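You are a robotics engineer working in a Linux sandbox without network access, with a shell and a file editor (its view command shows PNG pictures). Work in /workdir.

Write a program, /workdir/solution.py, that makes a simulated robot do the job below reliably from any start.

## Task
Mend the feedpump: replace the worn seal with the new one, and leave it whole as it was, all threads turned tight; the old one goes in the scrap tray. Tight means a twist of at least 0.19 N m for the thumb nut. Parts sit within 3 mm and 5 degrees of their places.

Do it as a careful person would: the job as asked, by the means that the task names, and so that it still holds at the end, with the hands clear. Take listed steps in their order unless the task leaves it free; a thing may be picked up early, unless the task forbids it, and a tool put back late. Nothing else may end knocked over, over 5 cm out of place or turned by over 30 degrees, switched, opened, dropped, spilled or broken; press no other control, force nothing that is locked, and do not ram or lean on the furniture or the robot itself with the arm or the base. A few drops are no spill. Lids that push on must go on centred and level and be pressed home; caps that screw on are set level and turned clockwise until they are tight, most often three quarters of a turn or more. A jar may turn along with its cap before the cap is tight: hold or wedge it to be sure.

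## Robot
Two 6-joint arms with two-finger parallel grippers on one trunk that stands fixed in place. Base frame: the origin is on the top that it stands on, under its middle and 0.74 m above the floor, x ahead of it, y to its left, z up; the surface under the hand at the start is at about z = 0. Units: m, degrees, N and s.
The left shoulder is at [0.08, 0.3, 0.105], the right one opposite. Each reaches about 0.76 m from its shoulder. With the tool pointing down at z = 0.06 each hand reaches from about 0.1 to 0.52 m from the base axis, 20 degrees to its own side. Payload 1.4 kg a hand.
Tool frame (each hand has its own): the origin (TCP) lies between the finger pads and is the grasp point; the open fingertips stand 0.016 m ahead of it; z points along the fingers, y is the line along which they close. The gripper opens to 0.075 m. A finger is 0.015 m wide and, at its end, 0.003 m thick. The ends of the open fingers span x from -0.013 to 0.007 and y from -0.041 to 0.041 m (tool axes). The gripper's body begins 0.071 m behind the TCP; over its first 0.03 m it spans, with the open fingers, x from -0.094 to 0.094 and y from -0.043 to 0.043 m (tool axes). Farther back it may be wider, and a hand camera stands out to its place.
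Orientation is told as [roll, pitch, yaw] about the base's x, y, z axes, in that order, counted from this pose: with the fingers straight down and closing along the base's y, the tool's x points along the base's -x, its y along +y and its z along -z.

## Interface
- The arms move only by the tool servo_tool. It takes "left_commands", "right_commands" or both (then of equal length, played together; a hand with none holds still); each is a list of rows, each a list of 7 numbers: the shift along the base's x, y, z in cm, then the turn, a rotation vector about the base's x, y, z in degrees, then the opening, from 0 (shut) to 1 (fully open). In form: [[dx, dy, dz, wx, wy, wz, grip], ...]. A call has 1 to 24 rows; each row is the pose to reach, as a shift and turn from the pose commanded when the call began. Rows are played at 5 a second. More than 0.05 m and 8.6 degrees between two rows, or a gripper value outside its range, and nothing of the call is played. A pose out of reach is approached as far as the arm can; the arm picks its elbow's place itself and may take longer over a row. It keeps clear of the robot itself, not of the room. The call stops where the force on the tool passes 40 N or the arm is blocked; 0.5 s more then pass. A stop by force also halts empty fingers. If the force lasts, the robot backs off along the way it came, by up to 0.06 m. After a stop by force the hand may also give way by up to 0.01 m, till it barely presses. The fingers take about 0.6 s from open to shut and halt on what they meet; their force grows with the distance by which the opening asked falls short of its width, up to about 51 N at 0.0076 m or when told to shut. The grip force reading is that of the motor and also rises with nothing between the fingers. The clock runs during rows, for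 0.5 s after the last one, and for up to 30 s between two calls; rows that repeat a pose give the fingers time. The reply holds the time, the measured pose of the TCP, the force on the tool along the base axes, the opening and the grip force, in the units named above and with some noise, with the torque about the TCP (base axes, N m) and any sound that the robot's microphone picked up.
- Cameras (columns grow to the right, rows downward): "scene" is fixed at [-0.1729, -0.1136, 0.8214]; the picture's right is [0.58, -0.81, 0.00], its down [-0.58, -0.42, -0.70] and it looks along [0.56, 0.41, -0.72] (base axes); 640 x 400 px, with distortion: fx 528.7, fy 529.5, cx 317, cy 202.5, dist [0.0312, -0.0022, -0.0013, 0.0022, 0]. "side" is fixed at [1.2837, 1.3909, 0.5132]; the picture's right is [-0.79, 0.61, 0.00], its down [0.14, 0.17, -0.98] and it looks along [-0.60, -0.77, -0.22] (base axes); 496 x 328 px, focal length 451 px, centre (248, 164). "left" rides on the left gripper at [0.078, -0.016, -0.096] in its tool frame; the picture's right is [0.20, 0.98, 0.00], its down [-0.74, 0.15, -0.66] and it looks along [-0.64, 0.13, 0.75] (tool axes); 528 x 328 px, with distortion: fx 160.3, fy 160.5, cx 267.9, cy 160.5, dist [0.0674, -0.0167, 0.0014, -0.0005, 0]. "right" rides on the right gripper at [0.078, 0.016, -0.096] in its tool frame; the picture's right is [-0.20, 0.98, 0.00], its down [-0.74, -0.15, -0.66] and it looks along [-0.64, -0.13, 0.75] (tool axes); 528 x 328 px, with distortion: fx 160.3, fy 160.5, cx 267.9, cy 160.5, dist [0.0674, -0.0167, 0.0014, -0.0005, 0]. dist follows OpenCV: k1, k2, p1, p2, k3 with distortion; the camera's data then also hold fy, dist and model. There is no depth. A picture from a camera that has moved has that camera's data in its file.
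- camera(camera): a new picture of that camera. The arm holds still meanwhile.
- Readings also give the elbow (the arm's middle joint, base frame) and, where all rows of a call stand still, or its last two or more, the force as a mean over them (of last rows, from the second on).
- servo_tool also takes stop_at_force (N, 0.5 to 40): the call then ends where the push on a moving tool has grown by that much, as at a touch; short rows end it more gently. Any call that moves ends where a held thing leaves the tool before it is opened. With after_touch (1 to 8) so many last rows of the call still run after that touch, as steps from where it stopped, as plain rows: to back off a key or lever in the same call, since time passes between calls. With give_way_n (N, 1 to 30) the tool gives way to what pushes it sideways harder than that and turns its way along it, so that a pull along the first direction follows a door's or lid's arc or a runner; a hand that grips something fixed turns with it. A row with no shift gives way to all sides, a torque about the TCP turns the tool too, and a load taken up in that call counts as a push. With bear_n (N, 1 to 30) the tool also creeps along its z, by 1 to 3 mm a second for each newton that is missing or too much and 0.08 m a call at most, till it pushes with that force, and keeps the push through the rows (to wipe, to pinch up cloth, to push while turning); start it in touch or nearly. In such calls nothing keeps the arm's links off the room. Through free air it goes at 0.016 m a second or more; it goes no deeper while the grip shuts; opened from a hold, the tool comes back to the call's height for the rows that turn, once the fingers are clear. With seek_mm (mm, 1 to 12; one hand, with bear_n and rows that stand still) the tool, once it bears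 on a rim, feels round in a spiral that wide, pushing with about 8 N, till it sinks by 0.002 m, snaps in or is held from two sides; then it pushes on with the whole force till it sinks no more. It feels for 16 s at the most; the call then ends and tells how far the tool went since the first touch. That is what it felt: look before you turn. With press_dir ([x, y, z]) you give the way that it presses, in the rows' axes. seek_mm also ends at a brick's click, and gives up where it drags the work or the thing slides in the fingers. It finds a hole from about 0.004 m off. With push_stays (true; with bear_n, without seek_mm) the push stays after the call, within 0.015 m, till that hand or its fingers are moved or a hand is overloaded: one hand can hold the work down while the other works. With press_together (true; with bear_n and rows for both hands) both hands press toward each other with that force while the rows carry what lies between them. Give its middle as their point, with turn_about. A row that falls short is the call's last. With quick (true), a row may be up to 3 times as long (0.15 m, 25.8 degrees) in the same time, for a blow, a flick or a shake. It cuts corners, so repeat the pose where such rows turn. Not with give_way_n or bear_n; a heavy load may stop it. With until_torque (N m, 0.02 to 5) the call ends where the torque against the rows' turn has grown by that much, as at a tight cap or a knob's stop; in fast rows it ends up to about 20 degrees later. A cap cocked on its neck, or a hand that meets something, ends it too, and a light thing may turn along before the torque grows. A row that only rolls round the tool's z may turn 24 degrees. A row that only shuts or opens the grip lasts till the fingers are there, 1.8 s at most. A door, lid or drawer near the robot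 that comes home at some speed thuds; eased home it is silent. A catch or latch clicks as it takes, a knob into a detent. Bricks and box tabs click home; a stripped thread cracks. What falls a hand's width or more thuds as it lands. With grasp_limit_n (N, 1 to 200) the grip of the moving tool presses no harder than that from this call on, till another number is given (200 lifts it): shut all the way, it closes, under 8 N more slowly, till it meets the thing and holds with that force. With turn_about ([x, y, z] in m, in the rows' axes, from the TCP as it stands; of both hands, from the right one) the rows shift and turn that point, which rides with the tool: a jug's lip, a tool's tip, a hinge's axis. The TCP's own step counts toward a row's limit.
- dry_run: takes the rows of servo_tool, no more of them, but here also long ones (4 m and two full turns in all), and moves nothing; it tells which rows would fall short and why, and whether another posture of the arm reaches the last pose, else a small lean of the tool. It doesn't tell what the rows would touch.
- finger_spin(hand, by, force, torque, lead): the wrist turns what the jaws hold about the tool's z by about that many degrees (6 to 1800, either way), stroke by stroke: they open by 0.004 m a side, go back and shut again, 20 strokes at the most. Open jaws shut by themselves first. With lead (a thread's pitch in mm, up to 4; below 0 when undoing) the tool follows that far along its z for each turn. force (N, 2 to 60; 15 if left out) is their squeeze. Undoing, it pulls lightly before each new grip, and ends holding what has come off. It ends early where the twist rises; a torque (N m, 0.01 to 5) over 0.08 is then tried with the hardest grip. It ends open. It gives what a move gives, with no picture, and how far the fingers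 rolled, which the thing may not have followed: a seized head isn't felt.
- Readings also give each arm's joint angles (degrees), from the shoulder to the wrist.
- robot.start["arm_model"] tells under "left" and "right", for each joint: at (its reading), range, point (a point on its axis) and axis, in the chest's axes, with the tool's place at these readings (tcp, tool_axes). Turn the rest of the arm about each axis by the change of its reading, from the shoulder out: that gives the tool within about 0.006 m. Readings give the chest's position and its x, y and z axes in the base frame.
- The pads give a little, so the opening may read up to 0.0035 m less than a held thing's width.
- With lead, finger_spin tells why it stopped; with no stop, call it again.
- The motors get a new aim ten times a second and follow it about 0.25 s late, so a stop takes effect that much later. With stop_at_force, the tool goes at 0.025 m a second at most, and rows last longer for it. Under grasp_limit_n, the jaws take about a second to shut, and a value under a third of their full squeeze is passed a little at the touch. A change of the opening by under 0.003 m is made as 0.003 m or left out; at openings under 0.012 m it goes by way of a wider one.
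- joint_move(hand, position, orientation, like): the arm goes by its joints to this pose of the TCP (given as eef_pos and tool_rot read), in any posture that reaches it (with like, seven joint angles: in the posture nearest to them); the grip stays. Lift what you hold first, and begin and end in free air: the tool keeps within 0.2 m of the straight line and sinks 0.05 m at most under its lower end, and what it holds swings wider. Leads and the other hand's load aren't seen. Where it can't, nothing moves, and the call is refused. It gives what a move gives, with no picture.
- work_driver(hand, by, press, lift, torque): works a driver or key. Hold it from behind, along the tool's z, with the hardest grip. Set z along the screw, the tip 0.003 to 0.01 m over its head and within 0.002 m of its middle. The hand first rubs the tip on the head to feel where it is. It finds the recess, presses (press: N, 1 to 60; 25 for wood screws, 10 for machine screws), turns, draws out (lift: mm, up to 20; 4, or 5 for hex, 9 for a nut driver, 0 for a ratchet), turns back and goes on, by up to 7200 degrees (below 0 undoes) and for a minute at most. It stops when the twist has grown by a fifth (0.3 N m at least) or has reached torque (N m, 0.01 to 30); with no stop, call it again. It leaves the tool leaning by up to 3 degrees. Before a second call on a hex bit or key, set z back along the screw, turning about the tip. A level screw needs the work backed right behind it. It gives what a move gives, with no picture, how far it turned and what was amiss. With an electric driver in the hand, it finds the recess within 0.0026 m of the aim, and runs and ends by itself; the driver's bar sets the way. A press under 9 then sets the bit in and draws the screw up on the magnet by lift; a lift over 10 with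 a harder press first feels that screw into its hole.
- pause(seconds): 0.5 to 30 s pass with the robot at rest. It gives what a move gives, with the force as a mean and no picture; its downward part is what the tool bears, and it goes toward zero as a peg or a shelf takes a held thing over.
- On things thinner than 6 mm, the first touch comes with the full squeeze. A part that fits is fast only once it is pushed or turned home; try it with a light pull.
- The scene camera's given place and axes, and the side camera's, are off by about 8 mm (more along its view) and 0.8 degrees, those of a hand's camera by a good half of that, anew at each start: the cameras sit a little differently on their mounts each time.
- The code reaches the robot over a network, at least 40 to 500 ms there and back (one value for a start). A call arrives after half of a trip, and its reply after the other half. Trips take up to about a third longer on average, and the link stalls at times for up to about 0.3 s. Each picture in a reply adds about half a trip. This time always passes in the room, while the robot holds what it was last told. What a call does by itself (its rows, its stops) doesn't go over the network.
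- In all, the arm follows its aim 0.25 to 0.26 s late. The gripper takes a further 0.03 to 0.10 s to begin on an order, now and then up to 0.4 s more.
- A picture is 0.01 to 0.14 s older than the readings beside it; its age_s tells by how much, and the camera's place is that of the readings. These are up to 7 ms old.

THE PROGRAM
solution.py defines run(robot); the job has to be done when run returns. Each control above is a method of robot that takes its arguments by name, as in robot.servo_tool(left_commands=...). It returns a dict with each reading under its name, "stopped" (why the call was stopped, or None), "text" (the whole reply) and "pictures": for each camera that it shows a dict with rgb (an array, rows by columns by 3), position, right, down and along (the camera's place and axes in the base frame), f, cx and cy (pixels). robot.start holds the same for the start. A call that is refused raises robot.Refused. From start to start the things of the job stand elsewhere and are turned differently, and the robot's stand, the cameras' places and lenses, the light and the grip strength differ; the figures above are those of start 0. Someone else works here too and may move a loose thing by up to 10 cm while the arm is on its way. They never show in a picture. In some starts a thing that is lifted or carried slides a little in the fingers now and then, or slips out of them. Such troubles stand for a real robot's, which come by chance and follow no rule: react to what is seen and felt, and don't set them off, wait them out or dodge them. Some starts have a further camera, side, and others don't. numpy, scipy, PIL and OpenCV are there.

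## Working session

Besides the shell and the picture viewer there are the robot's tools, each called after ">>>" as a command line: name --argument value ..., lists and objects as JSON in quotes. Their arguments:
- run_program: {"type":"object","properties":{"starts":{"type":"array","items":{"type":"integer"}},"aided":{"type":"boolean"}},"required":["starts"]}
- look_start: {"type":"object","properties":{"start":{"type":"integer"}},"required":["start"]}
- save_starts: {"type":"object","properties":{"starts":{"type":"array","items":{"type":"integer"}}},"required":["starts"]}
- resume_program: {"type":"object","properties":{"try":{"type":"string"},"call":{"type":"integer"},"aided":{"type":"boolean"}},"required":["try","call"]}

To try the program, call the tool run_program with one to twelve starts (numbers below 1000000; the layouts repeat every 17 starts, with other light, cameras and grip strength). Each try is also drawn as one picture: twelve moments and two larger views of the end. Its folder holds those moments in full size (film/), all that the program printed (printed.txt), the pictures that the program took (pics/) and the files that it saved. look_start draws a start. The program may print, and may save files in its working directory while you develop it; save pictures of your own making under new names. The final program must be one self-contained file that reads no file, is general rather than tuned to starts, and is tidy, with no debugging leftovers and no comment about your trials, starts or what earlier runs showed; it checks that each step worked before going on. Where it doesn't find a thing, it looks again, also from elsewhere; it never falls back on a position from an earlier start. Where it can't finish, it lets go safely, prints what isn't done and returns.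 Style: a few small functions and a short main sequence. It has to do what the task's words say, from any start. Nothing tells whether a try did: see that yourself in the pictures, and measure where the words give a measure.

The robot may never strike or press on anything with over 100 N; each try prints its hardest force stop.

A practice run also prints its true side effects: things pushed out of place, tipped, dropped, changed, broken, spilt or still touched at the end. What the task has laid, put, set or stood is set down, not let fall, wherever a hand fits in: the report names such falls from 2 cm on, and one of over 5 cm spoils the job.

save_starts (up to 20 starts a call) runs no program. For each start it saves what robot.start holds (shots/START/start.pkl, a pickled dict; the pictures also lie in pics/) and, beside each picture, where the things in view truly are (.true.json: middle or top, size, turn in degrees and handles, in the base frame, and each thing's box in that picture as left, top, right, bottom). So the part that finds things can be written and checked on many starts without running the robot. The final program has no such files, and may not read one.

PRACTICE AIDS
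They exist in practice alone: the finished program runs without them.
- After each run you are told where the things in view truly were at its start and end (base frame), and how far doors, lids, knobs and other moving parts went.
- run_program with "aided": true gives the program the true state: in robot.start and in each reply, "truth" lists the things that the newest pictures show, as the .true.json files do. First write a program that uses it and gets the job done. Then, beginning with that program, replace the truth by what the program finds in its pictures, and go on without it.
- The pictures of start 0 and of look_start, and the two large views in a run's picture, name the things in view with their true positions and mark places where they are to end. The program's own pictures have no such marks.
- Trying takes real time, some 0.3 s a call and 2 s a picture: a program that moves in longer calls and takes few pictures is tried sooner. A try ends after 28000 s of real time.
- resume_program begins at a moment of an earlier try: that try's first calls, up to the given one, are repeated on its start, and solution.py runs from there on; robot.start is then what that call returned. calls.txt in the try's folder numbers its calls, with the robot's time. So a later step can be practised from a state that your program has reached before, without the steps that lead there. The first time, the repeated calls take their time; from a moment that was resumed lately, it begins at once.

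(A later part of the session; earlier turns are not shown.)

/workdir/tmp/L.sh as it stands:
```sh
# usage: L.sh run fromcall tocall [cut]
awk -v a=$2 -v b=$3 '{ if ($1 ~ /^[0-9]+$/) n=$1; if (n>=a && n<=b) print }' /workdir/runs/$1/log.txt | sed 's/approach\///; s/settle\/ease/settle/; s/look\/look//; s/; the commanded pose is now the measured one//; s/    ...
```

>>> run_program --starts '[17,18,19,20,21,23,25,26,27,29,31,32]' --aided true

```text
start 17: the program ran to its end; ended at 1010 s after 320 calls; force stops 1, the hardest at 40 N; side effects: pmp leaflet is still touched; picture: runs/029_start17/film.png
truly, at the start (base frame, m): wash block middle [0.392, 0.272, 0.054], turned -135.0 degrees; new seal middle [0.455, 0.177, 0.005], turned 20.0 degrees; pump head middle [0.392, 0.272, 0.082], turned -135.0 degrees; clamp bar middle [0.392, 0.272, 0.107], turned -135.0 degrees; thumb nut middle [0.412, 0.292, 0.117], turned -135.0 degrees; thumb nut middle [0.373, 0.252, 0.117], turned -135.0 degrees; pmp scrap top [0.251, 0.131, 0.004], turned -135.0 degrees; scrap tray middle [0.251, 0.131, 0.013], turned -135.0 degrees; leaflet middle [0.572, -0.001, 0.133], turned -152.0 degrees
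truly, at the end (base frame, m): wash block middle [0.392, 0.272, 0.054], turned -135.0 degrees; new seal middle [0.455, 0.177, 0.005], turned 20.0 degrees; pump head middle [0.392, 0.272, 0.082], turned -135.0 degrees; clamp bar middle [0.392, 0.272, 0.107], turned -135.0 degrees; thumb nut middle [0.412, 0.292, 0.117], turned -135.0 degrees; thumb nut middle [1.393, 0.6, 0.013], turned 155.0 degrees; pmp scrap top [0.251, 0.131, 0.004], turned -135.0 degrees; scrap tray middle [0.251, 0.131, 0.013], turned -135.0 degrees; leaflet middle [0.621, -0.025, 0.133], turned -142.0 degrees
cycle: the held thing left the tool (injected)
cycle: the held thing left the tool (injected)
cycle: the held thing left the tool (injected)
cycle: the held thing left the tool (injected)
cycle: something is in the hand's way
cycle: something is in the hand's way
cycle: something is in the hand's way
cycle: something is in the hand's way
cycle: stopped in row 3 (left hand): the force on the tool passed its limit at 40 N (the readings are from after the stop); the commanded pose is now the measured one
aside: something is in the hand's way
aside: something is in the hand's way
aside: something is in the hand's way
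aside: something is in the hand's way
aside: something is in the hand's way
aside: something is in the hand's way

start 18: the program ran to its end; ended at 1103 s after 359 calls; force stops 0; side effects: pmp nut on the floor; picture: runs/029_start18/film.png
truly, at the start (base frame, m): wash block middle [0.322, 0.202, 0.054], turned -135.0 degrees; new seal middle [0.398, 0.379, 0.005], turned -47.0 degrees; pump head middle [0.322, 0.202, 0.082], turned -135.0 degrees; clamp bar middle [0.322, 0.202, 0.107], turned -135.0 degrees; thumb nut middle [0.342, 0.221, 0.117], turned -135.0 degrees; thumb nut middle [0.302, 0.182, 0.117], turned -135.0 degrees; pmp scrap top [0.18, 0.06, 0.004], turned -135.0 degrees; scrap tray middle [0.18, 0.06, 0.013], turned -135.0 degrees; leaflet middle [0.526, -0.042, 0.133], turned -144.0 degrees
truly, at the end (base frame, m): wash block middle [0.322, 0.202, 0.054], turned -135.0 degrees; new seal middle [0.398, 0.379, 0.005], turned -47.0 degrees; pump head middle [0.322, 0.202, 0.082], turned -135.0 degrees; clamp bar middle [0.322, 0.202, 0.107], turned -135.0 degrees; thumb nut middle [0.253, 0.332, 0.007], turned -151.0 degrees; thumb nut middle [-1.124, 0.571, -0.727], turned -8.0 degrees; pmp scrap top [0.18, 0.06, 0.004], turned -135.0 degrees; scrap tray middle [0.18, 0.06, 0.013], turned -135.0 degrees; leaflet middle [0.526, -0.042, 0.133], turned -144.0 degrees
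cycle: the held thing left the tool (injected)
cycle: the fingers find no way to the thumb nut
cycle: the fingers find no way to the thumb nut
cycle: the fingers find no way to the thumb nut
cycle: the fingers find no way to the thumb nut
cycle: the fingers find no way to the thumb nut
cycle: the held thing left the tool (injected)
cycle: the held thing left the tool (injected)
cycle: the held thing left the tool (injected)
cycle: the held thing left the tool (injected)

start 19: the program ran to its end; ended at 1027 s after 303 calls; force stops 0; side effects: none; picture: runs/029_start19/film.png
truly, at the start (base frame, m): wash block middle [0.322, 0.202, 0.054], turned -135.0 degrees; new seal middle [0.343, 0.349, 0.005], turned 82.0 degrees; pump head middle [0.322, 0.202, 0.082], turned -135.0 degrees; clamp bar middle [0.322, 0.202, 0.107], turned -135.0 degrees; thumb nut middle [0.342, 0.221, 0.117], turned -135.0 degrees; thumb nut middle [0.302, 0.182, 0.117], turned -135.0 degrees; pmp scrap top [0.18, 0.06, 0.004], turned -135.0 degrees; scrap tray middle [0.18, 0.06, 0.013], turned -135.0 degrees; leaflet middle [0.591, -0.003, 0.133], turned -122.0 degrees
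truly, at the end (base frame, m): wash block middle [0.322, 0.202, 0.054], turned -135.0 degrees; new seal middle [0.343, 0.349, 0.005], turned 82.0 degrees; pump head middle [0.322, 0.202, 0.082], turned -135.0 degrees; clamp bar middle [0.321, 0.202, 0.107], turned -135.0 degrees; thumb nut middle [0.342, 0.221, 0.123], turned -133.0 degrees; thumb nut middle [0.249, 0.335, 0.013], turned 166.0 degrees; pmp scrap top [0.18, 0.06, 0.004], turned -135.0 degrees; scrap tray middle [0.18, 0.06, 0.013], turned -135.0 degrees; leaflet middle [0.591, -0.003, 0.133], turned -122.0 degrees
cycle: the held thing left the tool (injected)
cycle: the fingers missed the thumb nut
cycle: the fingers missed the thumb nut
cycle: the fingers missed the thumb nut
cycle: the fingers missed the thumb nut
cycle: the fingers missed the thumb nut
aside: stopped in row 2 (left hand): the held thing left the tool; the commanded pose is now the measured one
aside: stopped in row 8 (left hand): the held thing left the tool; the commanded pose is now the measured one
aside: stopped in row 8 (left hand): the held thing left the tool; the commanded pose is now the measured one
aside: stopped in row 8 (left hand): the held thing left the tool; the commanded pose is now the measured one
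aside: stopped in row 8 (left hand): the held thing left the tool; the commanded pose is now the measured one
aside: stopped in row 7 (left hand): the held thing left the tool; the commanded pose is now the measured one

start 20: the program ran to its end; ended at 937 s after 286 calls; force stops 1, the hardest at 53 N; side effects: none; picture: runs/029_start20/film.png
truly, at the start (base frame, m): wash block middle [0.357, 0.237, 0.054], turned -135.0 degrees; new seal middle [0.437, 0.362, 0.005], turned 142.0 degrees; pump head middle [0.357, 0.237, 0.082], turned -135.0 degrees; clamp bar middle [0.357, 0.237, 0.107], turned -135.0 degrees; thumb nut middle [0.377, 0.257, 0.117], turned -135.0 degrees; thumb nut middle [0.337, 0.217, 0.117], turned -135.0 degrees; pmp scrap top [0.216, 0.095, 0.004], turned -135.0 degrees; leaflet middle [0.595, 0.077, 0.133], turned -146.0 degrees; scrap tray middle [0.216, 0.095, 0.013], turned -135.0 degrees
truly, at the end (base frame, m): wash block middle [0.357, 0.237, 0.054], turned -135.0 degrees; new seal middle [0.437, 0.362, 0.005], turned 142.0 degrees; pump head middle [0.357, 0.237, 0.082], turned -135.0 degrees; clamp bar middle [0.357, 0.237, 0.107], turned -135.0 degrees; thumb nut middle [0.377, 0.257, 0.117], turned -135.0 degrees; thumb nut middle [0.167, 0.376, 0.007], turned -132.0 degrees; pmp scrap top [0.216, 0.095, 0.004], turned -135.0 degrees; scrap tray middle [0.216, 0.095, 0.013], turned -135.0 degrees; leaflet middle [0.595, 0.077, 0.133], turned -146.0 degrees
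cycle: the held thing left the tool (injected)
cycle: the held thing left the tool (injected)
cycle: the held thing left the tool (injected)
cycle: the held thing left the tool (injected)
cycle: the hand finds no clear way
cycle: a pose is out of reach
cycle: the hand finds no clear way
cycle: the hand finds no clear way
cycle: the hand finds no clear way
aside: the hand finds no clear way
aside: the hand finds no clear way
aside: the hand finds no clear way
aside: the hand finds no clear way
aside: stopped in row 4 (left hand): the force on the tool passed its limit at 53 N (the readings are from after the stop); the commanded pose is now the measured one
aside: the hand finds no clear way

start 21: the program ran to its end; ended at 1198 s after 381 calls; force stops 0; side effects: pmp nut on the floor; picture: runs/029_start21/film.png
truly, at the start (base frame, m): wash block middle [0.322, 0.202, 0.054], turned -135.0 degrees; new seal middle [0.478, 0.231, 0.005], turned 175.0 degrees; pump head middle [0.322, 0.202, 0.082], turned -135.0 degrees; clamp bar middle [0.322, 0.202, 0.107], turned -135.0 degrees; thumb nut middle [0.342, 0.221, 0.117], turned -135.0 degrees; thumb nut middle [0.302, 0.182, 0.117], turned -135.0 degrees; pmp scrap top [0.18, 0.06, 0.004], turned -135.0 degrees; leaflet middle [0.532, -0.002, 0.133], turned -138.0 degrees; scrap tray middle [0.18, 0.06, 0.013], turned -135.0 degrees
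truly, at the end (base frame, m): wash block middle [0.322, 0.201, 0.054], turned -135.0 degrees; new seal middle [0.478, 0.231, 0.005], turned 175.0 degrees; pump head middle [0.322, 0.201, 0.082], turned -135.0 degrees; clamp bar middle [0.321, 0.201, 0.107], turned -136.0 degrees; thumb nut middle [0.393, 0.334, 0.007], turned -131.0 degrees; thumb nut middle [0.385, 0.763, -0.733], turned -103.0 degrees; pmp scrap top [0.18, 0.06, 0.004], turned -135.0 degrees; scrap tray middle [0.18, 0.06, 0.013], turned -135.0 degrees; leaflet middle [0.57, -0.047, 0.133], turned -148.0 degrees
cycle: the held thing left the tool (injected)
cycle: something is in the hand's way
cycle: something is in the hand's way
cycle: something is in the hand's way
cycle: something is in the hand's way
cycle: something is in the hand's way
cycle: the held thing left the tool (injected)
cycle: the held thing left the tool (injected)
cycle: the held thing left the tool (injected)
cycle: the held thing left the tool (injected)
cycle: stopped in row 9 (left hand): the held thing left the tool; the commanded pose is now the measured one

start 23: the program ran to its end; ended at 2344 s after 778 calls; force stops 2, the hardest at 40 N; side effects: none; picture: runs/029_start23/film.png
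truly, at the start (base frame, m): wash block middle [0.392, 0.272, 0.054], turned -135.0 degrees; new seal middle [0.29, 0.298, 0.005], turned 59.0 degrees; pump head middle [0.392, 0.272, 0.082], turned -135.0 degrees; clamp bar middle [0.392, 0.272, 0.107], turned -135.0 degrees; thumb nut middle [0.412, 0.292, 0.117], turned -135.0 degrees; thumb nut middle [0.373, 0.252, 0.117], turned -135.0 degrees; pmp scrap top [0.251, 0.131, 0.004], turned -135.0 degrees; scrap tray middle [0.251, 0.131, 0.013], turned -135.0 degrees; leaflet middle [0.71, 0.053, 0.133], turned -132.0 degrees
truly, at the end (base frame, m): wash block middle [0.392, 0.272, 0.054], turned -135.0 degrees; new seal middle [0.29, 0.298, 0.005], turned 59.0 degrees; pump head middle [0.392, 0.272, 0.082], turned -135.0 degrees; clamp bar middle [0.392, 0.273, 0.107], turned -135.0 degrees; thumb nut middle [0.433, 0.329, 0.015], turned 156.0 degrees; thumb nut middle [0.433, 0.332, 0.028], turned -61.0 degrees; pmp scrap top [0.251, 0.131, 0.004], turned -135.0 degrees; scrap tray middle [0.251, 0.131, 0.013], turned -135.0 degrees; leaflet middle [0.71, 0.053, 0.133], turned -132.0 degrees
cycle: the held thing left the tool (injected)
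cycle: the held thing left the tool (injected)
cycle: the held thing left the tool (injected)
cycle: stopped in row 2 (left hand): the force on the tool passed its limit at 40 N (the readings are from after the stop); the commanded pose is now the measured one
cycle: something is in the hand's way
cycle: something is in the hand's way
cycle: stopped in row 1 (left hand): the force on the tool passed its limit at 40 N (the readings are from after the stop); the commanded pose is now the measured one
cycle: the fingers find no way to the thumb nut
cycle: the fingers missed the thumb nut
cycle: the fingers did not get down beside the thumb nut
cycle: the fingers missed the thumb nut
cycle: the held thing left the tool (injected)
cycle: the held thing left the tool (injected)
cycle: the held thing left the tool (injected)
cycle: the fingers find no way to the thumb nut
cycle: the fingers find no way to the thumb nut
cycle: the fingers find no way to the thumb nut
cycle: the fingers find no way to the thumb nut
cycle: the fingers find no way to the thumb nut

start 25: the program ran to its end; ended at 1691 s after 449 calls; force stops 0; side effects: none; picture: runs/029_start25/film.png
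truly, at the start (base frame, m): wash block middle [0.357, 0.308, 0.054], turned -135.0 degrees; new seal middle [0.314, 0.423, 0.005], turned -97.0 degrees; pump head middle [0.357, 0.308, 0.082], turned -135.0 degrees; clamp bar middle [0.357, 0.308, 0.107], turned -135.0 degrees; thumb nut middle [0.377, 0.327, 0.117], turned -135.0 degrees; thumb nut middle [0.337, 0.288, 0.117], turned -135.0 degrees; pmp scrap top [0.216, 0.166, 0.004], turned -135.0 degrees; scrap tray middle [0.216, 0.166, 0.013], turned -135.0 degrees; leaflet middle [0.504, 0.001, 0.133], turned -127.0 degrees
truly, at the end (base frame, m): wash block middle [0.357, 0.308, 0.054], turned -135.0 degrees; new seal middle [0.314, 0.423, 0.005], turned -97.0 degrees; pump head middle [0.357, 0.308, 0.082], turned -135.0 degrees; clamp bar middle [0.357, 0.308, 0.107], turned -135.0 degrees; thumb nut middle [0.43, 0.433, 0.007], turned 146.0 degrees; thumb nut middle [1.088, 0.574, 0.007], turned 81.0 degrees; pmp scrap top [0.216, 0.166, 0.004], turned -135.0 degrees; leaflet middle [0.504, 0.001, 0.133], turned -127.0 degrees; scrap tray middle [0.216, 0.166, 0.013], turned -135.0 degrees
cycle: the held thing left the tool (injected)
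cycle: the fingers find no way to the thumb nut
cycle: the fingers find no way to the thumb nut
cycle: the fingers find no way to the thumb nut
cycle: the fingers find no way to the thumb nut
cycle: the fingers find no way to the thumb nut
cycle: the held thing left the tool (injected)

start 26: the program ran to its end; ended at 2531 s after 778 calls; force stops 2, the hardest at 40 N; side effects: none; picture: runs/029_start26/film.png
truly, at the start (base frame, m): wash block middle [0.322, 0.202, 0.054], turned -135.0 degrees; new seal middle [0.485, 0.246, 0.005], turned -46.0 degrees; pump head middle [0.322, 0.202, 0.082], turned -135.0 degrees; clamp bar middle [0.322, 0.202, 0.107], turned -135.0 degrees; thumb nut middle [0.342, 0.221, 0.117], turned -135.0 degrees; thumb nut middle [0.302, 0.182, 0.117], turned -135.0 degrees; pmp scrap top [0.18, 0.06, 0.004], turned -135.0 degrees; scrap tray middle [0.18, 0.06, 0.013], turned -135.0 degrees; leaflet middle [0.552, -0.043, 0.133], turned -145.0 degrees
truly, at the end (base frame, m): wash block middle [0.322, 0.202, 0.054], turned -135.0 degrees; new seal middle [0.485, 0.246, 0.005], turned -46.0 degrees; pump head middle [0.322, 0.202, 0.082], turned -135.0 degrees; clamp bar middle [0.321, 0.202, 0.107], turned -135.0 degrees; thumb nut middle [0.251, 0.34, 0.013], turned 31.0 degrees; thumb nut middle [0.396, 0.332, 0.007], turned -25.0 degrees; pmp scrap top [0.18, 0.06, 0.004], turned -135.0 degrees; scrap tray middle [0.18, 0.06, 0.013], turned -135.0 degrees; leaflet middle [0.552, -0.043, 0.133], turned -145.0 degrees
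cycle: the held thing left the tool (injected)
cycle: the held thing left the tool (injected)
cycle: the held thing left the tool (injected)
cycle: stopped in row 1 (left hand): the force on the tool passed its limit at 40 N (the readings are from after the stop); the commanded pose is now the measured one
cycle: stopped in row 1 (left hand): the force on the tool passed its limit at 40 N (the readings are from after the stop); the commanded pose is now the measured one
cycle: the held thing left the tool (injected)
cycle: the held thing left the tool (injected)
cycle: the held thing left the tool (injected)
cycle: the fingers missed the thumb nut
cycle: the thumb nut does not stand upright
cycle: something is in the hand's way
cycle: something is in the hand's way
cycle: something is in the hand's way

start 27: the program ran to its end; ended at 881 s after 266 calls; force stops 1, the hardest at 40 N; side effects: none; picture: runs/029_start27/film.png
truly, at the start (base frame, m): wash block middle [0.322, 0.343, 0.054], turned -135.0 degrees; new seal middle [0.251, 0.38, 0.005], turned -42.0 degrees; pump head middle [0.322, 0.343, 0.082], turned -135.0 degrees; clamp bar middle [0.322, 0.343, 0.107], turned -135.0 degrees; thumb nut middle [0.342, 0.363, 0.117], turned -135.0 degrees; thumb nut middle [0.302, 0.323, 0.117], turned -135.0 degrees; pmp scrap top [0.18, 0.202, 0.004], turned -135.0 degrees; leaflet middle [0.439, 0.111, 0.133], turned -116.0 degrees; scrap tray middle [0.18, 0.202, 0.013], turned -135.0 degrees
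truly, at the end (base frame, m): wash block middle [0.322, 0.343, 0.054], turned -135.0 degrees; new seal middle [0.251, 0.38, 0.005], turned -42.0 degrees; pump head middle [0.322, 0.343, 0.082], turned -135.0 degrees; clamp bar middle [0.322, 0.343, 0.107], turned -135.0 degrees; thumb nut middle [0.341, 0.363, 0.123], turned -141.0 degrees; thumb nut middle [0.6, 0.225, 0.007], turned -98.0 degrees; pmp scrap top [0.18, 0.202, 0.004], turned -135.0 degrees; scrap tray middle [0.18, 0.202, 0.013], turned -135.0 degrees; leaflet middle [0.528, 0.046, 0.133], turned -147.0 degrees
cycle: the held thing left the tool (injected)
cycle: the held thing left the tool (injected)
cycle: something is in the hand's way
cycle: stopped in row 3 (left hand): the force on the tool passed its limit at 40 N (the readings are from after the stop); the commanded pose is now the measured one
cycle: something is in the hand's way
cycle: something is in the hand's way
cycle: something is in the hand's way
aside: something is in the hand's way
aside: something is in the hand's way
aside: something is in the hand's way
aside: something is in the hand's way
aside: something is in the hand's way
aside: something is in the hand's way

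start 29: the program ran to its end; ended at 1157 s after 375 calls; force stops 0; side effects: none; picture: runs/029_start29/film.png
truly, at the start (base frame, m): wash block middle [0.357, 0.237, 0.054], turned -135.0 degrees; new seal middle [0.338, 0.457, 0.005], turned 29.0 degrees; pump head middle [0.357, 0.237, 0.082], turned -135.0 degrees; clamp bar middle [0.357, 0.237, 0.107], turned -135.0 degrees; thumb nut middle [0.377, 0.257, 0.117], turned -135.0 degrees; thumb nut middle [0.337, 0.217, 0.117], turned -135.0 degrees; pmp scrap top [0.216, 0.095, 0.004], turned -135.0 degrees; scrap tray middle [0.216, 0.095, 0.013], turned -135.0 degrees; leaflet middle [0.69, 0.022, 0.133], turned -134.0 degrees
truly, at the end (base frame, m): wash block middle [0.357, 0.237, 0.054], turned -135.0 degrees; new seal middle [0.338, 0.457, 0.005], turned 29.0 degrees; pump head middle [0.357, 0.237, 0.082], turned -135.0 degrees; clamp bar middle [0.357, 0.237, 0.107], turned -135.0 degrees; thumb nut middle [0.431, 0.368, 0.013], turned -150.0 degrees; thumb nut middle [0.348, 0.23, 0.118], turned -163.0 degrees; pmp scrap top [0.216, 0.095, 0.004], turned -135.0 degrees; scrap tray middle [0.216, 0.095, 0.013], turned -135.0 degrees; leaflet middle [0.69, 0.022, 0.133], turned -134.0 degrees
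cycle: the held thing left the tool (injected)
cycle: the held thing left the tool (injected)
cycle: the held thing left the tool (injected)
cycle: the held thing left the tool (injected)
cycle: the fingers find no way to the thumb nut
cycle: the fingers find no way to the thumb nut
cycle: the fingers find no way to the thumb nut
cycle: the fingers find no way to the thumb nut
cycle: the fingers find no way to the thumb nut
cycle: the held thing left the tool (injected)

start 31: the program ran to its end; ended at 1518 s after 489 calls; force stops 0; side effects: none; picture: runs/029_start31/film.png
truly, at the start (base frame, m): wash block middle [0.286, 0.166, 0.054], turned -135.0 degrees; new seal middle [0.475, 0.177, 0.005], turned 85.0 degrees; pump head middle [0.286, 0.166, 0.082], turned -135.0 degrees; clamp bar middle [0.286, 0.166, 0.107], turned -135.0 degrees; thumb nut middle [0.306, 0.186, 0.117], turned -135.0 degrees; thumb nut middle [0.267, 0.146, 0.117], turned -135.0 degrees; pmp scrap top [0.145, 0.025, 0.004], turned -135.0 degrees; scrap tray middle [0.145, 0.025, 0.013], turned -135.0 degrees; leaflet middle [0.628, -0.026, 0.133], turned -134.0 degrees
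truly, at the end (base frame, m): wash block middle [0.286, 0.166, 0.054], turned -135.0 degrees; new seal middle [0.475, 0.177, 0.005], turned 85.0 degrees; pump head middle [0.286, 0.166, 0.082], turned -135.0 degrees; clamp bar middle [0.286, 0.166, 0.107], turned -135.0 degrees; thumb nut middle [0.343, 0.222, 0.015], turned 27.0 degrees; thumb nut middle [1.078, 1.276, 0.013], turned -133.0 degrees; pmp scrap top [0.145, 0.025, 0.004], turned -135.0 degrees; scrap tray middle [0.145, 0.025, 0.013], turned -135.0 degrees; leaflet middle [0.628, -0.026, 0.133], turned -134.0 degrees
cycle: the held thing left the tool (injected)
cycle: the held thing left the tool (injected)
cycle: the held thing left the tool (injected)
cycle: the fingers missed the thumb nut
cycle: the thumb nut slipped from the fingers
cycle: the fingers find no way to the thumb nut
cycle: the fingers find no way to the thumb nut
cycle: the fingers find no way to the thumb nut
cycle: the held thing left the tool (injected)
cycle: the held thing left the tool (injected)
cycle: the fingers find no way to the thumb nut
cycle: the fingers find no way to the thumb nut
cycle: the fingers find no way to the thumb nut
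cycle: the fingers find no way to the thumb nut
cycle: the fingers find no way to the thumb nut

start 32: the program ran to its end; ended at 1549 s after 429 calls; force stops 0; side effects: none; picture: runs/029_start32/film.png
truly, at the start (base frame, m): wash block middle [0.235, -0.08, 0.054], turned -90.0 degrees; new seal middle [0.222, 0.154, 0.005], turned -41.0 degrees; pump head middle [0.235, -0.08, 0.082], turned -90.0 degrees; clamp bar middle [0.235, -0.08, 0.107], turned -90.0 degrees; thumb nut middle [0.235, -0.052, 0.117], turned -90.0 degrees; thumb nut middle [0.235, -0.108, 0.117], turned -90.0 degrees; pmp scrap top [0.235, -0.28, 0.004], turned -90.0 degrees; scrap tray middle [0.235, -0.28, 0.013], turned -90.0 degrees; leaflet middle [0.564, -0.105, 0.133], turned -80.0 degrees
truly, at the end (base frame, m): wash block middle [0.235, -0.08, 0.054], turned -90.0 degrees; new seal middle [0.222, 0.154, 0.005], turned -41.0 degrees; pump head middle [0.235, -0.08, 0.082], turned -90.0 degrees; clamp bar middle [0.234, -0.08, 0.107], turned -90.0 degrees; thumb nut middle [0.197, 0.062, 0.007], turned -61.0 degrees; thumb nut middle [0.137, 0.003, 0.013], turned 55.0 degrees; pmp scrap top [0.235, -0.28, 0.004], turned -90.0 degrees; scrap tray middle [0.235, -0.28, 0.013], turned -90.0 degrees; leaflet middle [0.564, -0.105, 0.133], turned -80.0 degrees
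cycle: the held thing left the tool (injected)
cycle: the held thing left the tool (injected)
cycle: the held thing left the tool (injected)
cycle: the held thing left the tool (injected)
cycle: the fingers find no way to the thumb nut
cycle: the fingers find no way to the thumb nut
cycle: the fingers find no way to the thumb nut
cycle: the fingers find no way to the thumb nut
cycle: the fingers find no way to the thumb nut
```

```bash
cd /workdir/tmp && grep -h "RESULT" ../runs/029_*/log.txt | awk '{print $5}' | sort | uniq -c; n=$(grep -n "PRINT aside" ../runs/029_start19/log.txt | head -1 | cut -d: -f1); sed -n "$((n-32)),$((n+28))p" ../runs/029_start19/log.txt | grep -vE "settle|travel" | sed 's/   */ /g; s/\[.stopped.*//' | cut -c1-220
```

```text
     15 FAIL
     35 ok
225 PIC free/unscrew/surround/see_pump/look/look 
 . fit_pump 0.67 [-1.3 1.3 -0.1 -0.2 -0.2 -0.1]
228 t800 free/unscrew [-28.9 1.1 131.7][-0.7 0.1 15.5] F [4 0 1] w38.4 g0 
229 t806 free/unscrew [-29.1 0.7 132.2][-0.7 -0.2 15.8] F [ 3 -1 2] w38.4 g0 
230 t812 free/unscrew [-28.1 -0.6 131.1][-0.6 -0.1 15.6] F [1 0 0] w38.4 g0 
231 t817 free/unscrew [-28.2 0.6 130.8][-0.5 -0.2 15.6] F [ 0 0 -1] w38.4 g0 
232 t823 free/unscrew [-28.9 0.4 130.8][-0.6 -0.1 15.5] F [1 0 1] w38.4 g0 
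233 t829 free/unscrew [-29.4 0.3 132.7][-0.5 -0. 15.7] F [0 1 1] w38.4 g0 
234 t834 free/unscrew [-28. 0.3 131.8][-0.5 -0.1 15.7] F [ 4 -1 3] w38.4 g0 
235 t840 free/unscrew [-29.9 0.1 131.3][-0.3 -0. 15.7] F [1 0 1] w38.4 g0 
236 t846 free/unscrew [-28.9 -0. 130.8][-0.6 -0.1 15.7] F [1 0 0] w38.4 g0 
237 t851 free/unscrew [-29.1 0.9 131.3][-0.4 0.1 15.6] F [ 4 -1 0] w37.7 g0 
238 t857 free/unscrew [-29.2 0.7 131.8][-0.4 -0. 15.4] F [2 0 1] w37.7 g0 
239 t862 free/unscrew [-30. 0.7 131.3][-0.6 -0. 15.6] F [ 5 -1 2] w37.4 g0 
243 PIC free/unscrew/grasp/see_pump/look/look | TRUTH clamp bar [ 0.7 -0.7 107. 0. 0. ]; thumb nut [ -42.4 -145.7 13. -59. 90. ] [-26.9 -0. 123. -5. 0. ]
 . fit_pump 0.57 [-1. 1.2 -0.4 -0. -0.3 -0. ]
246 t878 free/unscrew/grasp/hold/hold/shut [-27.8 0.8 137. ][ 0.2 0.1 14.9] F [ 0 0 -1] w24.2 g58 
 . hold thumb nut part in tool [ 0.3 -0. 19.6]
247 t882 free/unscrew/ease [-27.8 -0.1 146.8][-0.1 -0.3 15.2] F [ 0 -1 0] w24.2 g58 
248 t883 lift/move [-27.9 0.2 156.4][ 0.1 -0.3 15.2] F [-1 0 -1] w0.0 g45 stopped in row 2 (left hand): the held thing left the tool; the commanded pose is now the measured one 
PRINT aside: stopped in row 2 (left hand): the held thing left the tool; the commanded pose is now the measured one
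249 t885 recover/get_clear/open [-27.8 0.8 156.3][ 0.3 -0.3 15.1] F [ 0 -1 1] w37.9 g0 
250 t886 recover/get_clear/rise/move [-27.5 1.1 178.1][ 1. -0.2 15. ] F [-1 1 -2] w37.9 g0 
252 PIC recover/retrieve/hunt/lookouts/look/look | TRUTH thumb nut [ -42.4 -145.7 13. -59. 90. ] [-27.6 0.7 123. 1. 0. ]
 . fit_pump 0.64 [ 1.1 -1.5 -1.1 0.1 0.1 -0.2]
254 PIC recover/retrieve/hunt/lookouts/look/look 
 . fit_pump 0.66 [ 0.1 1.2 -0.3 -0.6 0.3 -0.2]
256 PIC recover/retrieve/hunt/lookouts/look/look 
 . fit_pump 0.57 [ 0.1 -0.8 -1. 0.3 0. 0.4]
 . rank 17 leads [-28. -0. 117.] t0 2.58; [-29. 0. 116.] t0 2.56;
 . hunt thumb nut [-27.9 -0.4 117.1][ 0. 0. -0.]
260 PIC recover/retrieve/put_right/free/unscrew/surround/see_pump/look/look 
 . fit_pump 0.64 [-1.3 1.4 -0.1 -0.2 -0.3 -0.2]
262 t928 recover/retrieve/put_right/free/unscrew [-37.8 14.3 133.7][ -1. -5. 136.3] F [ 0 0 -1] w19.7 g0 stopped in row 8 (left hand): the held thing left the tool; the commanded pose is now the measured one 
PRINT aside: stopped in row 8 (left hand): the held thing left the tool; the commanded pose is now the measured one
263 t930 recover/get_clear/open [-40.5 18.9 133.5][ -1.4 -6.1 136.4] F [0 0 0] w37.7 g0 
264 t932 recover/get_clear/rise/move [-41.2 21. 159.2][ -1.6 -6.7 136.4] F [-2 0 0] w37.7 g0 
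```

```bash
cd /workdir/tmp && sh L.sh 029_start19 257 303 200 "lookouts/travel|fit_pump" | sed 's/recover\/retrieve\/put_right\/free\///'
```

```text
257 t917 unscrew/surround/travel [-28.8 -0.5 165. ][-0.8 -0.1 15.9] F [ 4 -2 2] w37.9 g0 
258 t918 unscrew/surround/travel/move [-28.8 -1.1 156.1][-0.7 -0. 15.7] F [ 2 -2 2] w37.9 g0 
259 t921 unscrew/surround/settle [-28.5 -1. 155.4][-0.3 -0. 15.4] F [ 0 -1 0] w37.9 g0 
 . settle lead [ 0.2 -0.1 0.1 -0.3 -0. 0. ] miss [-0.3 1.1 -0.1 0.1 0.3 0.2]
260 PIC unscrew/surround/see_pump/ 
261 t926 unscrew/surround/settle [-27.6 1.2 130.8][-0.1 0. 15.2] F [1 0 0] w37.9 g0 
 . settle lead [ 0. -0.4 0.2 -0.2 -0. -0.1] miss [ 0.6 -1.1 -0.7 0. 0.1 -0. ]
262 t928 unscrew [-37.8 14.3 133.7][ -1. -5. 136.3] F [ 0 0 -1] w19.7 g0 stopped in row 8 (left hand): the held thing left the tool ['stopped in row 8 (left hand): the 
PRINT aside: stopped in row 8 (left hand): the held thing left the tool
263 t930 recover/get_clear/open [-40.5 18.9 133.5][ -1.4 -6.1 136.4] F [0 0 0] w37.7 g0 
264 t932 recover/get_clear/rise/move [-41.2 21. 159.2][ -1.6 -6.7 136.4] F [-2 0 0] w37.7 g0 
265 t933 unscrew/surround/travel/move [-41.4 20.2 167.9][ -1.5 -6.5 136.5] F [-4 0 -3] w37.7 g0 
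266 t937 unscrew/surround/travel [-31.4 4.7 165.7][ 0.5 0.1 16. ] F [ 3 -1 2] w37.7 g0 
267 t938 unscrew/surround/travel/move [-28.5 -0.5 155.5][-0.7 -0. 15.9] F [3 0 1] w37.7 g0 
268 t941 unscrew/surround/settle [-28.4 -0.8 154.4][-0.4 0.1 15.3] F [0 0 0] w37.7 g0 
 . settle lead [ 0.1 -0.2 -0.1 -0.1 -0.1 0. ] miss [-0.3 0.8 -1.1 0.3 0.3 0.1]
269 PIC unscrew/surround/see_pump/ | TRUTH thumb nut [ -42.4 -145.7 13. -59. 90. ] [-27.6 0.7 123. 2. 0. ]
270 t946 unscrew/surround/settle [-28.6 1.2 131.5][ 0.1 -0.1 15.4] F [ 1 -1 -1] w37.7 g0 
 . settle lead [ 0.1 -0.5 0.2 -0.1 -0. -0.1] miss [ 1.3 -0.4 0. -0.1 -0. 0.2]
271 t948 unscrew [-37.5 14.6 133.8][ -1.4 -4.7 142.2] F [ 2 1 -1] w19.4 g1 stopped in row 8 (left hand): the held thing left the tool ['stopped in row 8 (left hand): th
PRINT aside: stopped in row 8 (left hand): the held thing left the tool
272 t950 recover/get_clear/open [-39.8 17. 133.6][ -1.6 -5.4 142.3] F [0 1 0] w38.4 g0 
273 t951 recover/get_clear/rise/move [-39.8 16. 156.5][ -1.7 -5.7 142.4] F [-2 -1 -1] w38.4 g0 
274 t953 unscrew/surround/travel/move [-38.8 15. 167.4][ -1.7 -5.8 142.3] F [-2 1 -2] w38.4 g0 
275 t957 unscrew/surround/travel [-30.5 3.6 164.4][ 0.3 0.2 16.1] F [ 3 -2 1] w38.4 g0 
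276 t958 unscrew/surround/travel/move [-28.4 -1.2 154.1][-0.9 0.1 15.8] F [ 3 -1 2] w38.4 g0 
277 t961 unscrew/surround/settle [-28.3 -0.8 154.9][-0.2 0.1 15.5] F [0 0 0] w38.4 g0 
 . settle lead [ 0. -0.1 -0.1 -0.1 -0.1 -0.3] miss [-0.3 0.8 -0.6 0.2 0.1 0.3]
278 PIC unscrew/surround/see_pump/ 
279 t966 unscrew/surround/settle [-28.2 -0.1 130.8][-0. -0.1 14.9] F [0 0 0] w38.4 g0 
 . settle lead [ 0.2 -0. -0.3 0.1 -0. 0.2] miss [ 0. 0.2 -0.7 -0.1 0.1 -0.3]
280 t969 unscrew [-38.2 22.1 134.2][ -2. -5.9 136.6] F [ 0 -1 -1] w19.4 g0 stopped in row 8 (left hand): the held thing left the tool ['stopped in row 8 (left hand): th
PRINT aside: stopped in row 8 (left hand): the held thing left the tool
281 t971 recover/get_clear/open [-38.1 21.7 134.2][ -1.9 -5.8 136.6] F [ 0 -1 0] w38.4 g0 
282 t972 recover/get_clear/rise/move [-35.5 17.5 158.2][ -1.8 -5.1 136.6] F [-3 -1 -2] w38.4 g0 
283 t973 unscrew/surround/travel/move [-34.5 17.4 169.9][ -1.8 -5.5 136.5] F [-3 0 -3] w38.4 g0 
284 t977 unscrew/surround/travel [-28.8 -1. 164.2][ 0.8 0.8 16.1] F [ 3 -1 1] w38.4 g0 
285 t978 unscrew/surround/travel/move [-27.2 -5.4 154.5][-0.2 0.7 16. ] F [ 2 -1 2] w38.4 g0 
286 t981 unscrew/surround/settle [-27.3 -5. 154.2][ 0.3 1.2 15.4] F [0 0 0] w38.4 g0 
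287 t984 unscrew/surround/settle [-27.1 0.6 155.9][ 0. 0. 15.1] F [1 0 0] w38.4 g0 
 . settle lead [-0.7 1.4 -1.7 0.7 -1.2 -0.8] miss [-0.2 -1.1 0.4 0. -0. -0.1]
288 PIC unscrew/surround/see_pump/ 
289 t989 unscrew/surround/settle [-28.2 -1.6 131.7][ 0. -0. 15.4] F [0 1 0] w38.4 g0 
290 t992 unscrew/surround/settle [-28.7 1.6 130.4][ 0. 0.1 15.1] F [ 1 0 -1] w38.4 g0 
291 t995 unscrew/surround/settle [-27.6 0.1 132.4][ 0. -0. 15.3] F [ 0 0 -1] w38.4 g0 
 . settle lead [-0.6 1.4 -1.7 0.8 -1.1 -0.7] miss [-0.2 -0.4 0.9 -0.1 -0. 0. ]
292 t998 unscrew [-39.2 15.3 134.1][ -1.8 -3.3 130.6] F [ 1 -1 0] w19.7 g0 stopped in row 8 (left hand): the held thing left the tool ['stopped in row 8 (left hand): th
PRINT aside: stopped in row 8 (left hand): the held thing left the tool
293 t1000 recover/get_clear/open [-38.8 14.9 134. ][ -1.7 -3.2 130.6] F [-1 0 0] w37.7 g0 
294 t1001 recover/get_clear/rise/move [-37.1 11. 159.5][ -1.6 -2.7 130.6] F [-2 2 -2] w37.7 g0 
295 t1003 unscrew/surround/travel/move [-36.4 11.2 169.9][ -1.7 -2.9 130.5] F [-3 0 -2] w37.7 g0 
296 t1006 unscrew/surround/travel [-26.3 -2.5 164.4][-0.2 0.7 16.2] F [4 0 3] w37.7 g0 
297 t1007 unscrew/surround/travel/move [-25.6 -3.5 154.3][-0.5 0.7 16.1] F [ 3 -1 2] w37.7 g0 
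298 t1010 unscrew/surround/settle [-25.9 -3.7 154.5][ 0. 1.1 15.3] F [-1 0 -2] w37.7 g0 
299 t1013 unscrew/surround/settle [-27.6 -1.3 155.3][ 0. -0. 15.4] F [-2 1 -2] w37.7 g0 
 . settle lead [-0.8 1.3 -1.7 0.5 -1. -1.1] miss [-1.2 0.7 -0.2 -0.1 -0. 0.1]
300 PIC unscrew/surround/see_pump/ 
301 t1019 unscrew/surround/settle [-28.9 0.8 132. ][-0.2 0.2 15.3] F [ 2 -1 1] w37.7 g0 
 . settle lead [-0.8 0.9 -1.3 0.3 -1.2 -1.1] miss [1.2 0.1 0.5 0.2 0.1 0.1]
302 t1024 unscrew [-27.2 0.5 131.8][-0.5 -0.5 15.6] F [ 3 -1 1] w37.9 g0 
303 t1027 unscrew [-36.2 13.6 134.5][ -1.6 -3.2 125.8] F [-1 1 -2] w19.4 g0 stopped in row 7 (left hand): the held thing left the tool ['stopped in row 7 (left hand): t
PRINT aside: stopped in row 7 (left hand): the held thing left the tool
END call 303 t 1026.9 cpu 300
```

```bash
cd /workdir && grep -h "unscrew/grasp/see_pump.*thumb nut" runs/027_*/log.txt runs/029_*/log.txt | sed 's/.*thumb nut//; s/;.*//; s/   */ /g' | grep -o "\[[^]]* 12[0-9]\.[^]]*\]" | tr '\n' ' ' | fold -w 200; echo; grep -h "screw_down " runs/027_start1{04,08,13}/log.txt | sed 's/   */ /g; s/\[.stopped.*//' | cut -c1-150 | head -30
```

```text
[ 28.3 -0. 123. -27. 0. ] [-28.3 -0. 123. -22. 0. ] [ 26.9 -0. 123. -24. 0. ] [-28.3 -0. 123. -22. 0. ] [ 28.3 -0. 123. -19. 0. ] [-28.3 -0. 123. -25. 0. ] [ 28.3 -0. 123. -8. 0. ] [-28.3 -0. 123. -19
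. 0. ] [ 29. 0.7 123. -23. 0. ] [-28.3 -0. 123. -14. 0. ] [ 27.6 0.7 123. -19. 0. ] [-28.3 0. 123. -18. 0. ] [ 28.3 -0. 123. -20. 0. ] [-28.3 -0. 123. -26. 0. ] [ 26.9 -0. 123. -27. 0. ] [-28.3 -0. 12
3. -24. 0. ] [ 26.9 -0. 123. -25. 0. ] [-28.3 -0. 123. -25. 0. ] [ 26.9 -0. 123. -26. 0. ] [-28.3 -0. 123. -27. 0. ] [ 26.9 -0. 123. -24. 0. ] [-28.3 -0. 123. -22. 0. ] [ 27.6 0.7 123. -3. 0. ] [ 28.3
 -0. 123. -22. 0. ] [ 761.6 -1283.4 -727. 127. 90. ] [-27.6 0.7 123. -6. 0. ] [ 28.3 -0. 123. -57. 0. ] [-26.9 -0. 123. -5. 0. ] [ 28.3 -0. 123. -14. 0. ] [ 28.3 -0. 123. -18. 0. ] [-27.6 0.7 123. -7.
 0. ] [ 27.6 0.7 123. -4. 0. ] [-29. 0.7 123. -22. 0. ] [ 28.3 -0. 123. -31. 0. ] [-28.3 0. 123. -16. 0. ] [ 28.3 -0. 123. -25. 0. ] [-27.6 0.7 123. -7. 0. ] [ 28.3 0. 123. -26. 0. ] [-27.6 -0.7 123. 
-6. 0. ] [ 28.3 -0. 123. -17. 0. ] [-28.3 -0. 123. -28. 0. ] [ 27.6 0.7 123. -23. 0. ] [-28.3 0. 123. -16. 0. ] [ 28. 0. 123. -24. 0.] [-28. 0. 123. -17. 0.] 
275 t757 screw_down [-29.3 0.2 132.2][ -0.4 -0.1 -137.8] F [ 1 -1 2] w24.6 g57 stopped in row 4 (left hand): the torque grew by the amount asked; the 
285 t777 screw_down [-26.9 0.3 132.1][ 0.9 -0.3 -134.4] F [2 1 0] w37.6 g0 
286 t780 screw_down [-28. 1.6 132.3][-0.1 -0.5 16.8] F [ 2 -1 1] w24.2 g44 
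287 t783 screw_down [-27.1 0.5 131.8][ 0.8 -0.2 -134.3] F [ 3 -2 1] w38.3 g0 
288 t786 screw_down [-29.3 1.1 131.8][-0.2 -0.4 17.2] F [4 0 2] w24.2 g44 
289 t790 screw_down [-27.3 0.2 131.8][ 0.8 -0.2 -134.5] F [0 0 0] w38.3 g0 
290 t793 screw_down [-28.5 1.4 131.8][-0.2 -0.4 17.1] F [2 0 3] w24.2 g44 
291 t796 screw_down [-27.5 1.2 131. ][ 1. -0.2 -134.2] F [ 4 -1 2] w38.3 g0 
292 t799 screw_down [-29. 1.2 131.5][-0.1 -0.1 16.9] F [ 6 -1 3] w24.2 g44 
293 t802 screw_down [-27.3 0.3 131.2][ 0.9 -0.3 -134.4] F [ 5 -2 2] w38.3 g0 
294 t806 screw_down [-28.4 1.2 131.8][-0.2 -0.3 17. ] F [4 0 3] w24.2 g44 
295 t809 screw_down [-27.8 0.9 131.6][ 0.7 -0.2 -134.5] F [ 2 -1 3] w38.3 g0 
296 t813 screw_down [-28.5 1.2 132. ][-0.2 -0.4 17. ] F [ 4 -2 4] w24.2 g49 
297 t816 screw_down [-27.1 -0.1 131.6][ 0.9 -0. -134.5] F [4 0 2] w38.3 g0 
298 t819 screw_down [-28.4 1.2 131.5][-0.2 -0.3 16.8] F [ 5 -2 3] w24.2 g44 
299 t822 screw_down [-27.5 1.4 132.2][ 0.4 -0.2 -134.2] F [4 0 2] w38.3 g0 
300 t826 screw_down [-28.1 1.4 132.3][-0.1 -0.2 16.8] F [ 4 -1 2] w24.2 g44 
301 t830 screw_down [-27.8 1. 131.8][ 0.7 -0.3 -134.3] F [ 4 -1 1] w38.3 g0 
302 t833 screw_down [-28.8 1.4 131.6][-0.2 -0.4 17.1] F [1 0 0] w24.2 g44 
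303 t836 screw_down [-26.8 0.4 131.5][ 0.7 0. -134.4] F [ 1 -1 1] w38.3 g0 
304 t840 screw_down [-28.5 0.5 132.1][-0.2 -0.3 87.4] F [0 1 0] w24.2 g43 stopped in row 9 (left hand): the torque grew by the amount asked; the comma
339 t914 screw_down [ 28.7 1. 133.5][ 0.2 -0.3 5.7] F [ 1 -1 1] w24.2 g45 
340 t917 screw_down [ 26.3 3.2 132.7][ -0.2 -0.3 -145.8] F [ 4 -1 2] w38.1 g0 
341 t920 screw_down [ 28.9 1.3 132.5][ 0.1 -0.2 5.5] F [ 4 -2 4] w24.2 g43 
342 t923 screw_down [ 26.3 2.6 133.3][ -0.1 -0.4 -145.7] F [2 0 2] w38.3 g0 
343 t928 screw_down [ 29.2 1.4 132.7][ 0.2 -0.3 5.7] F [2 0 2] w24.2 g44 
344 t930 screw_down [ 27.3 1.3 132.6][ 0. -0.3 -145.5] F [4 0 2] w38.3 g0 
345 t934 screw_down [ 29.1 1.1 132.8][-0. -0.4 6. ] F [ 2 -1 2] w24.2 g44 
346 t937 screw_down [ 26.6 1.6 133. ][ -0.1 -0.3 -145.9] F [ 2 -1 1] w38.3 g0 
347 t941 screw_down [ 29.2 1.5 133. ][ 0. -0.3 5.6] F [ 6 -3 4] w24.2 g44 
```

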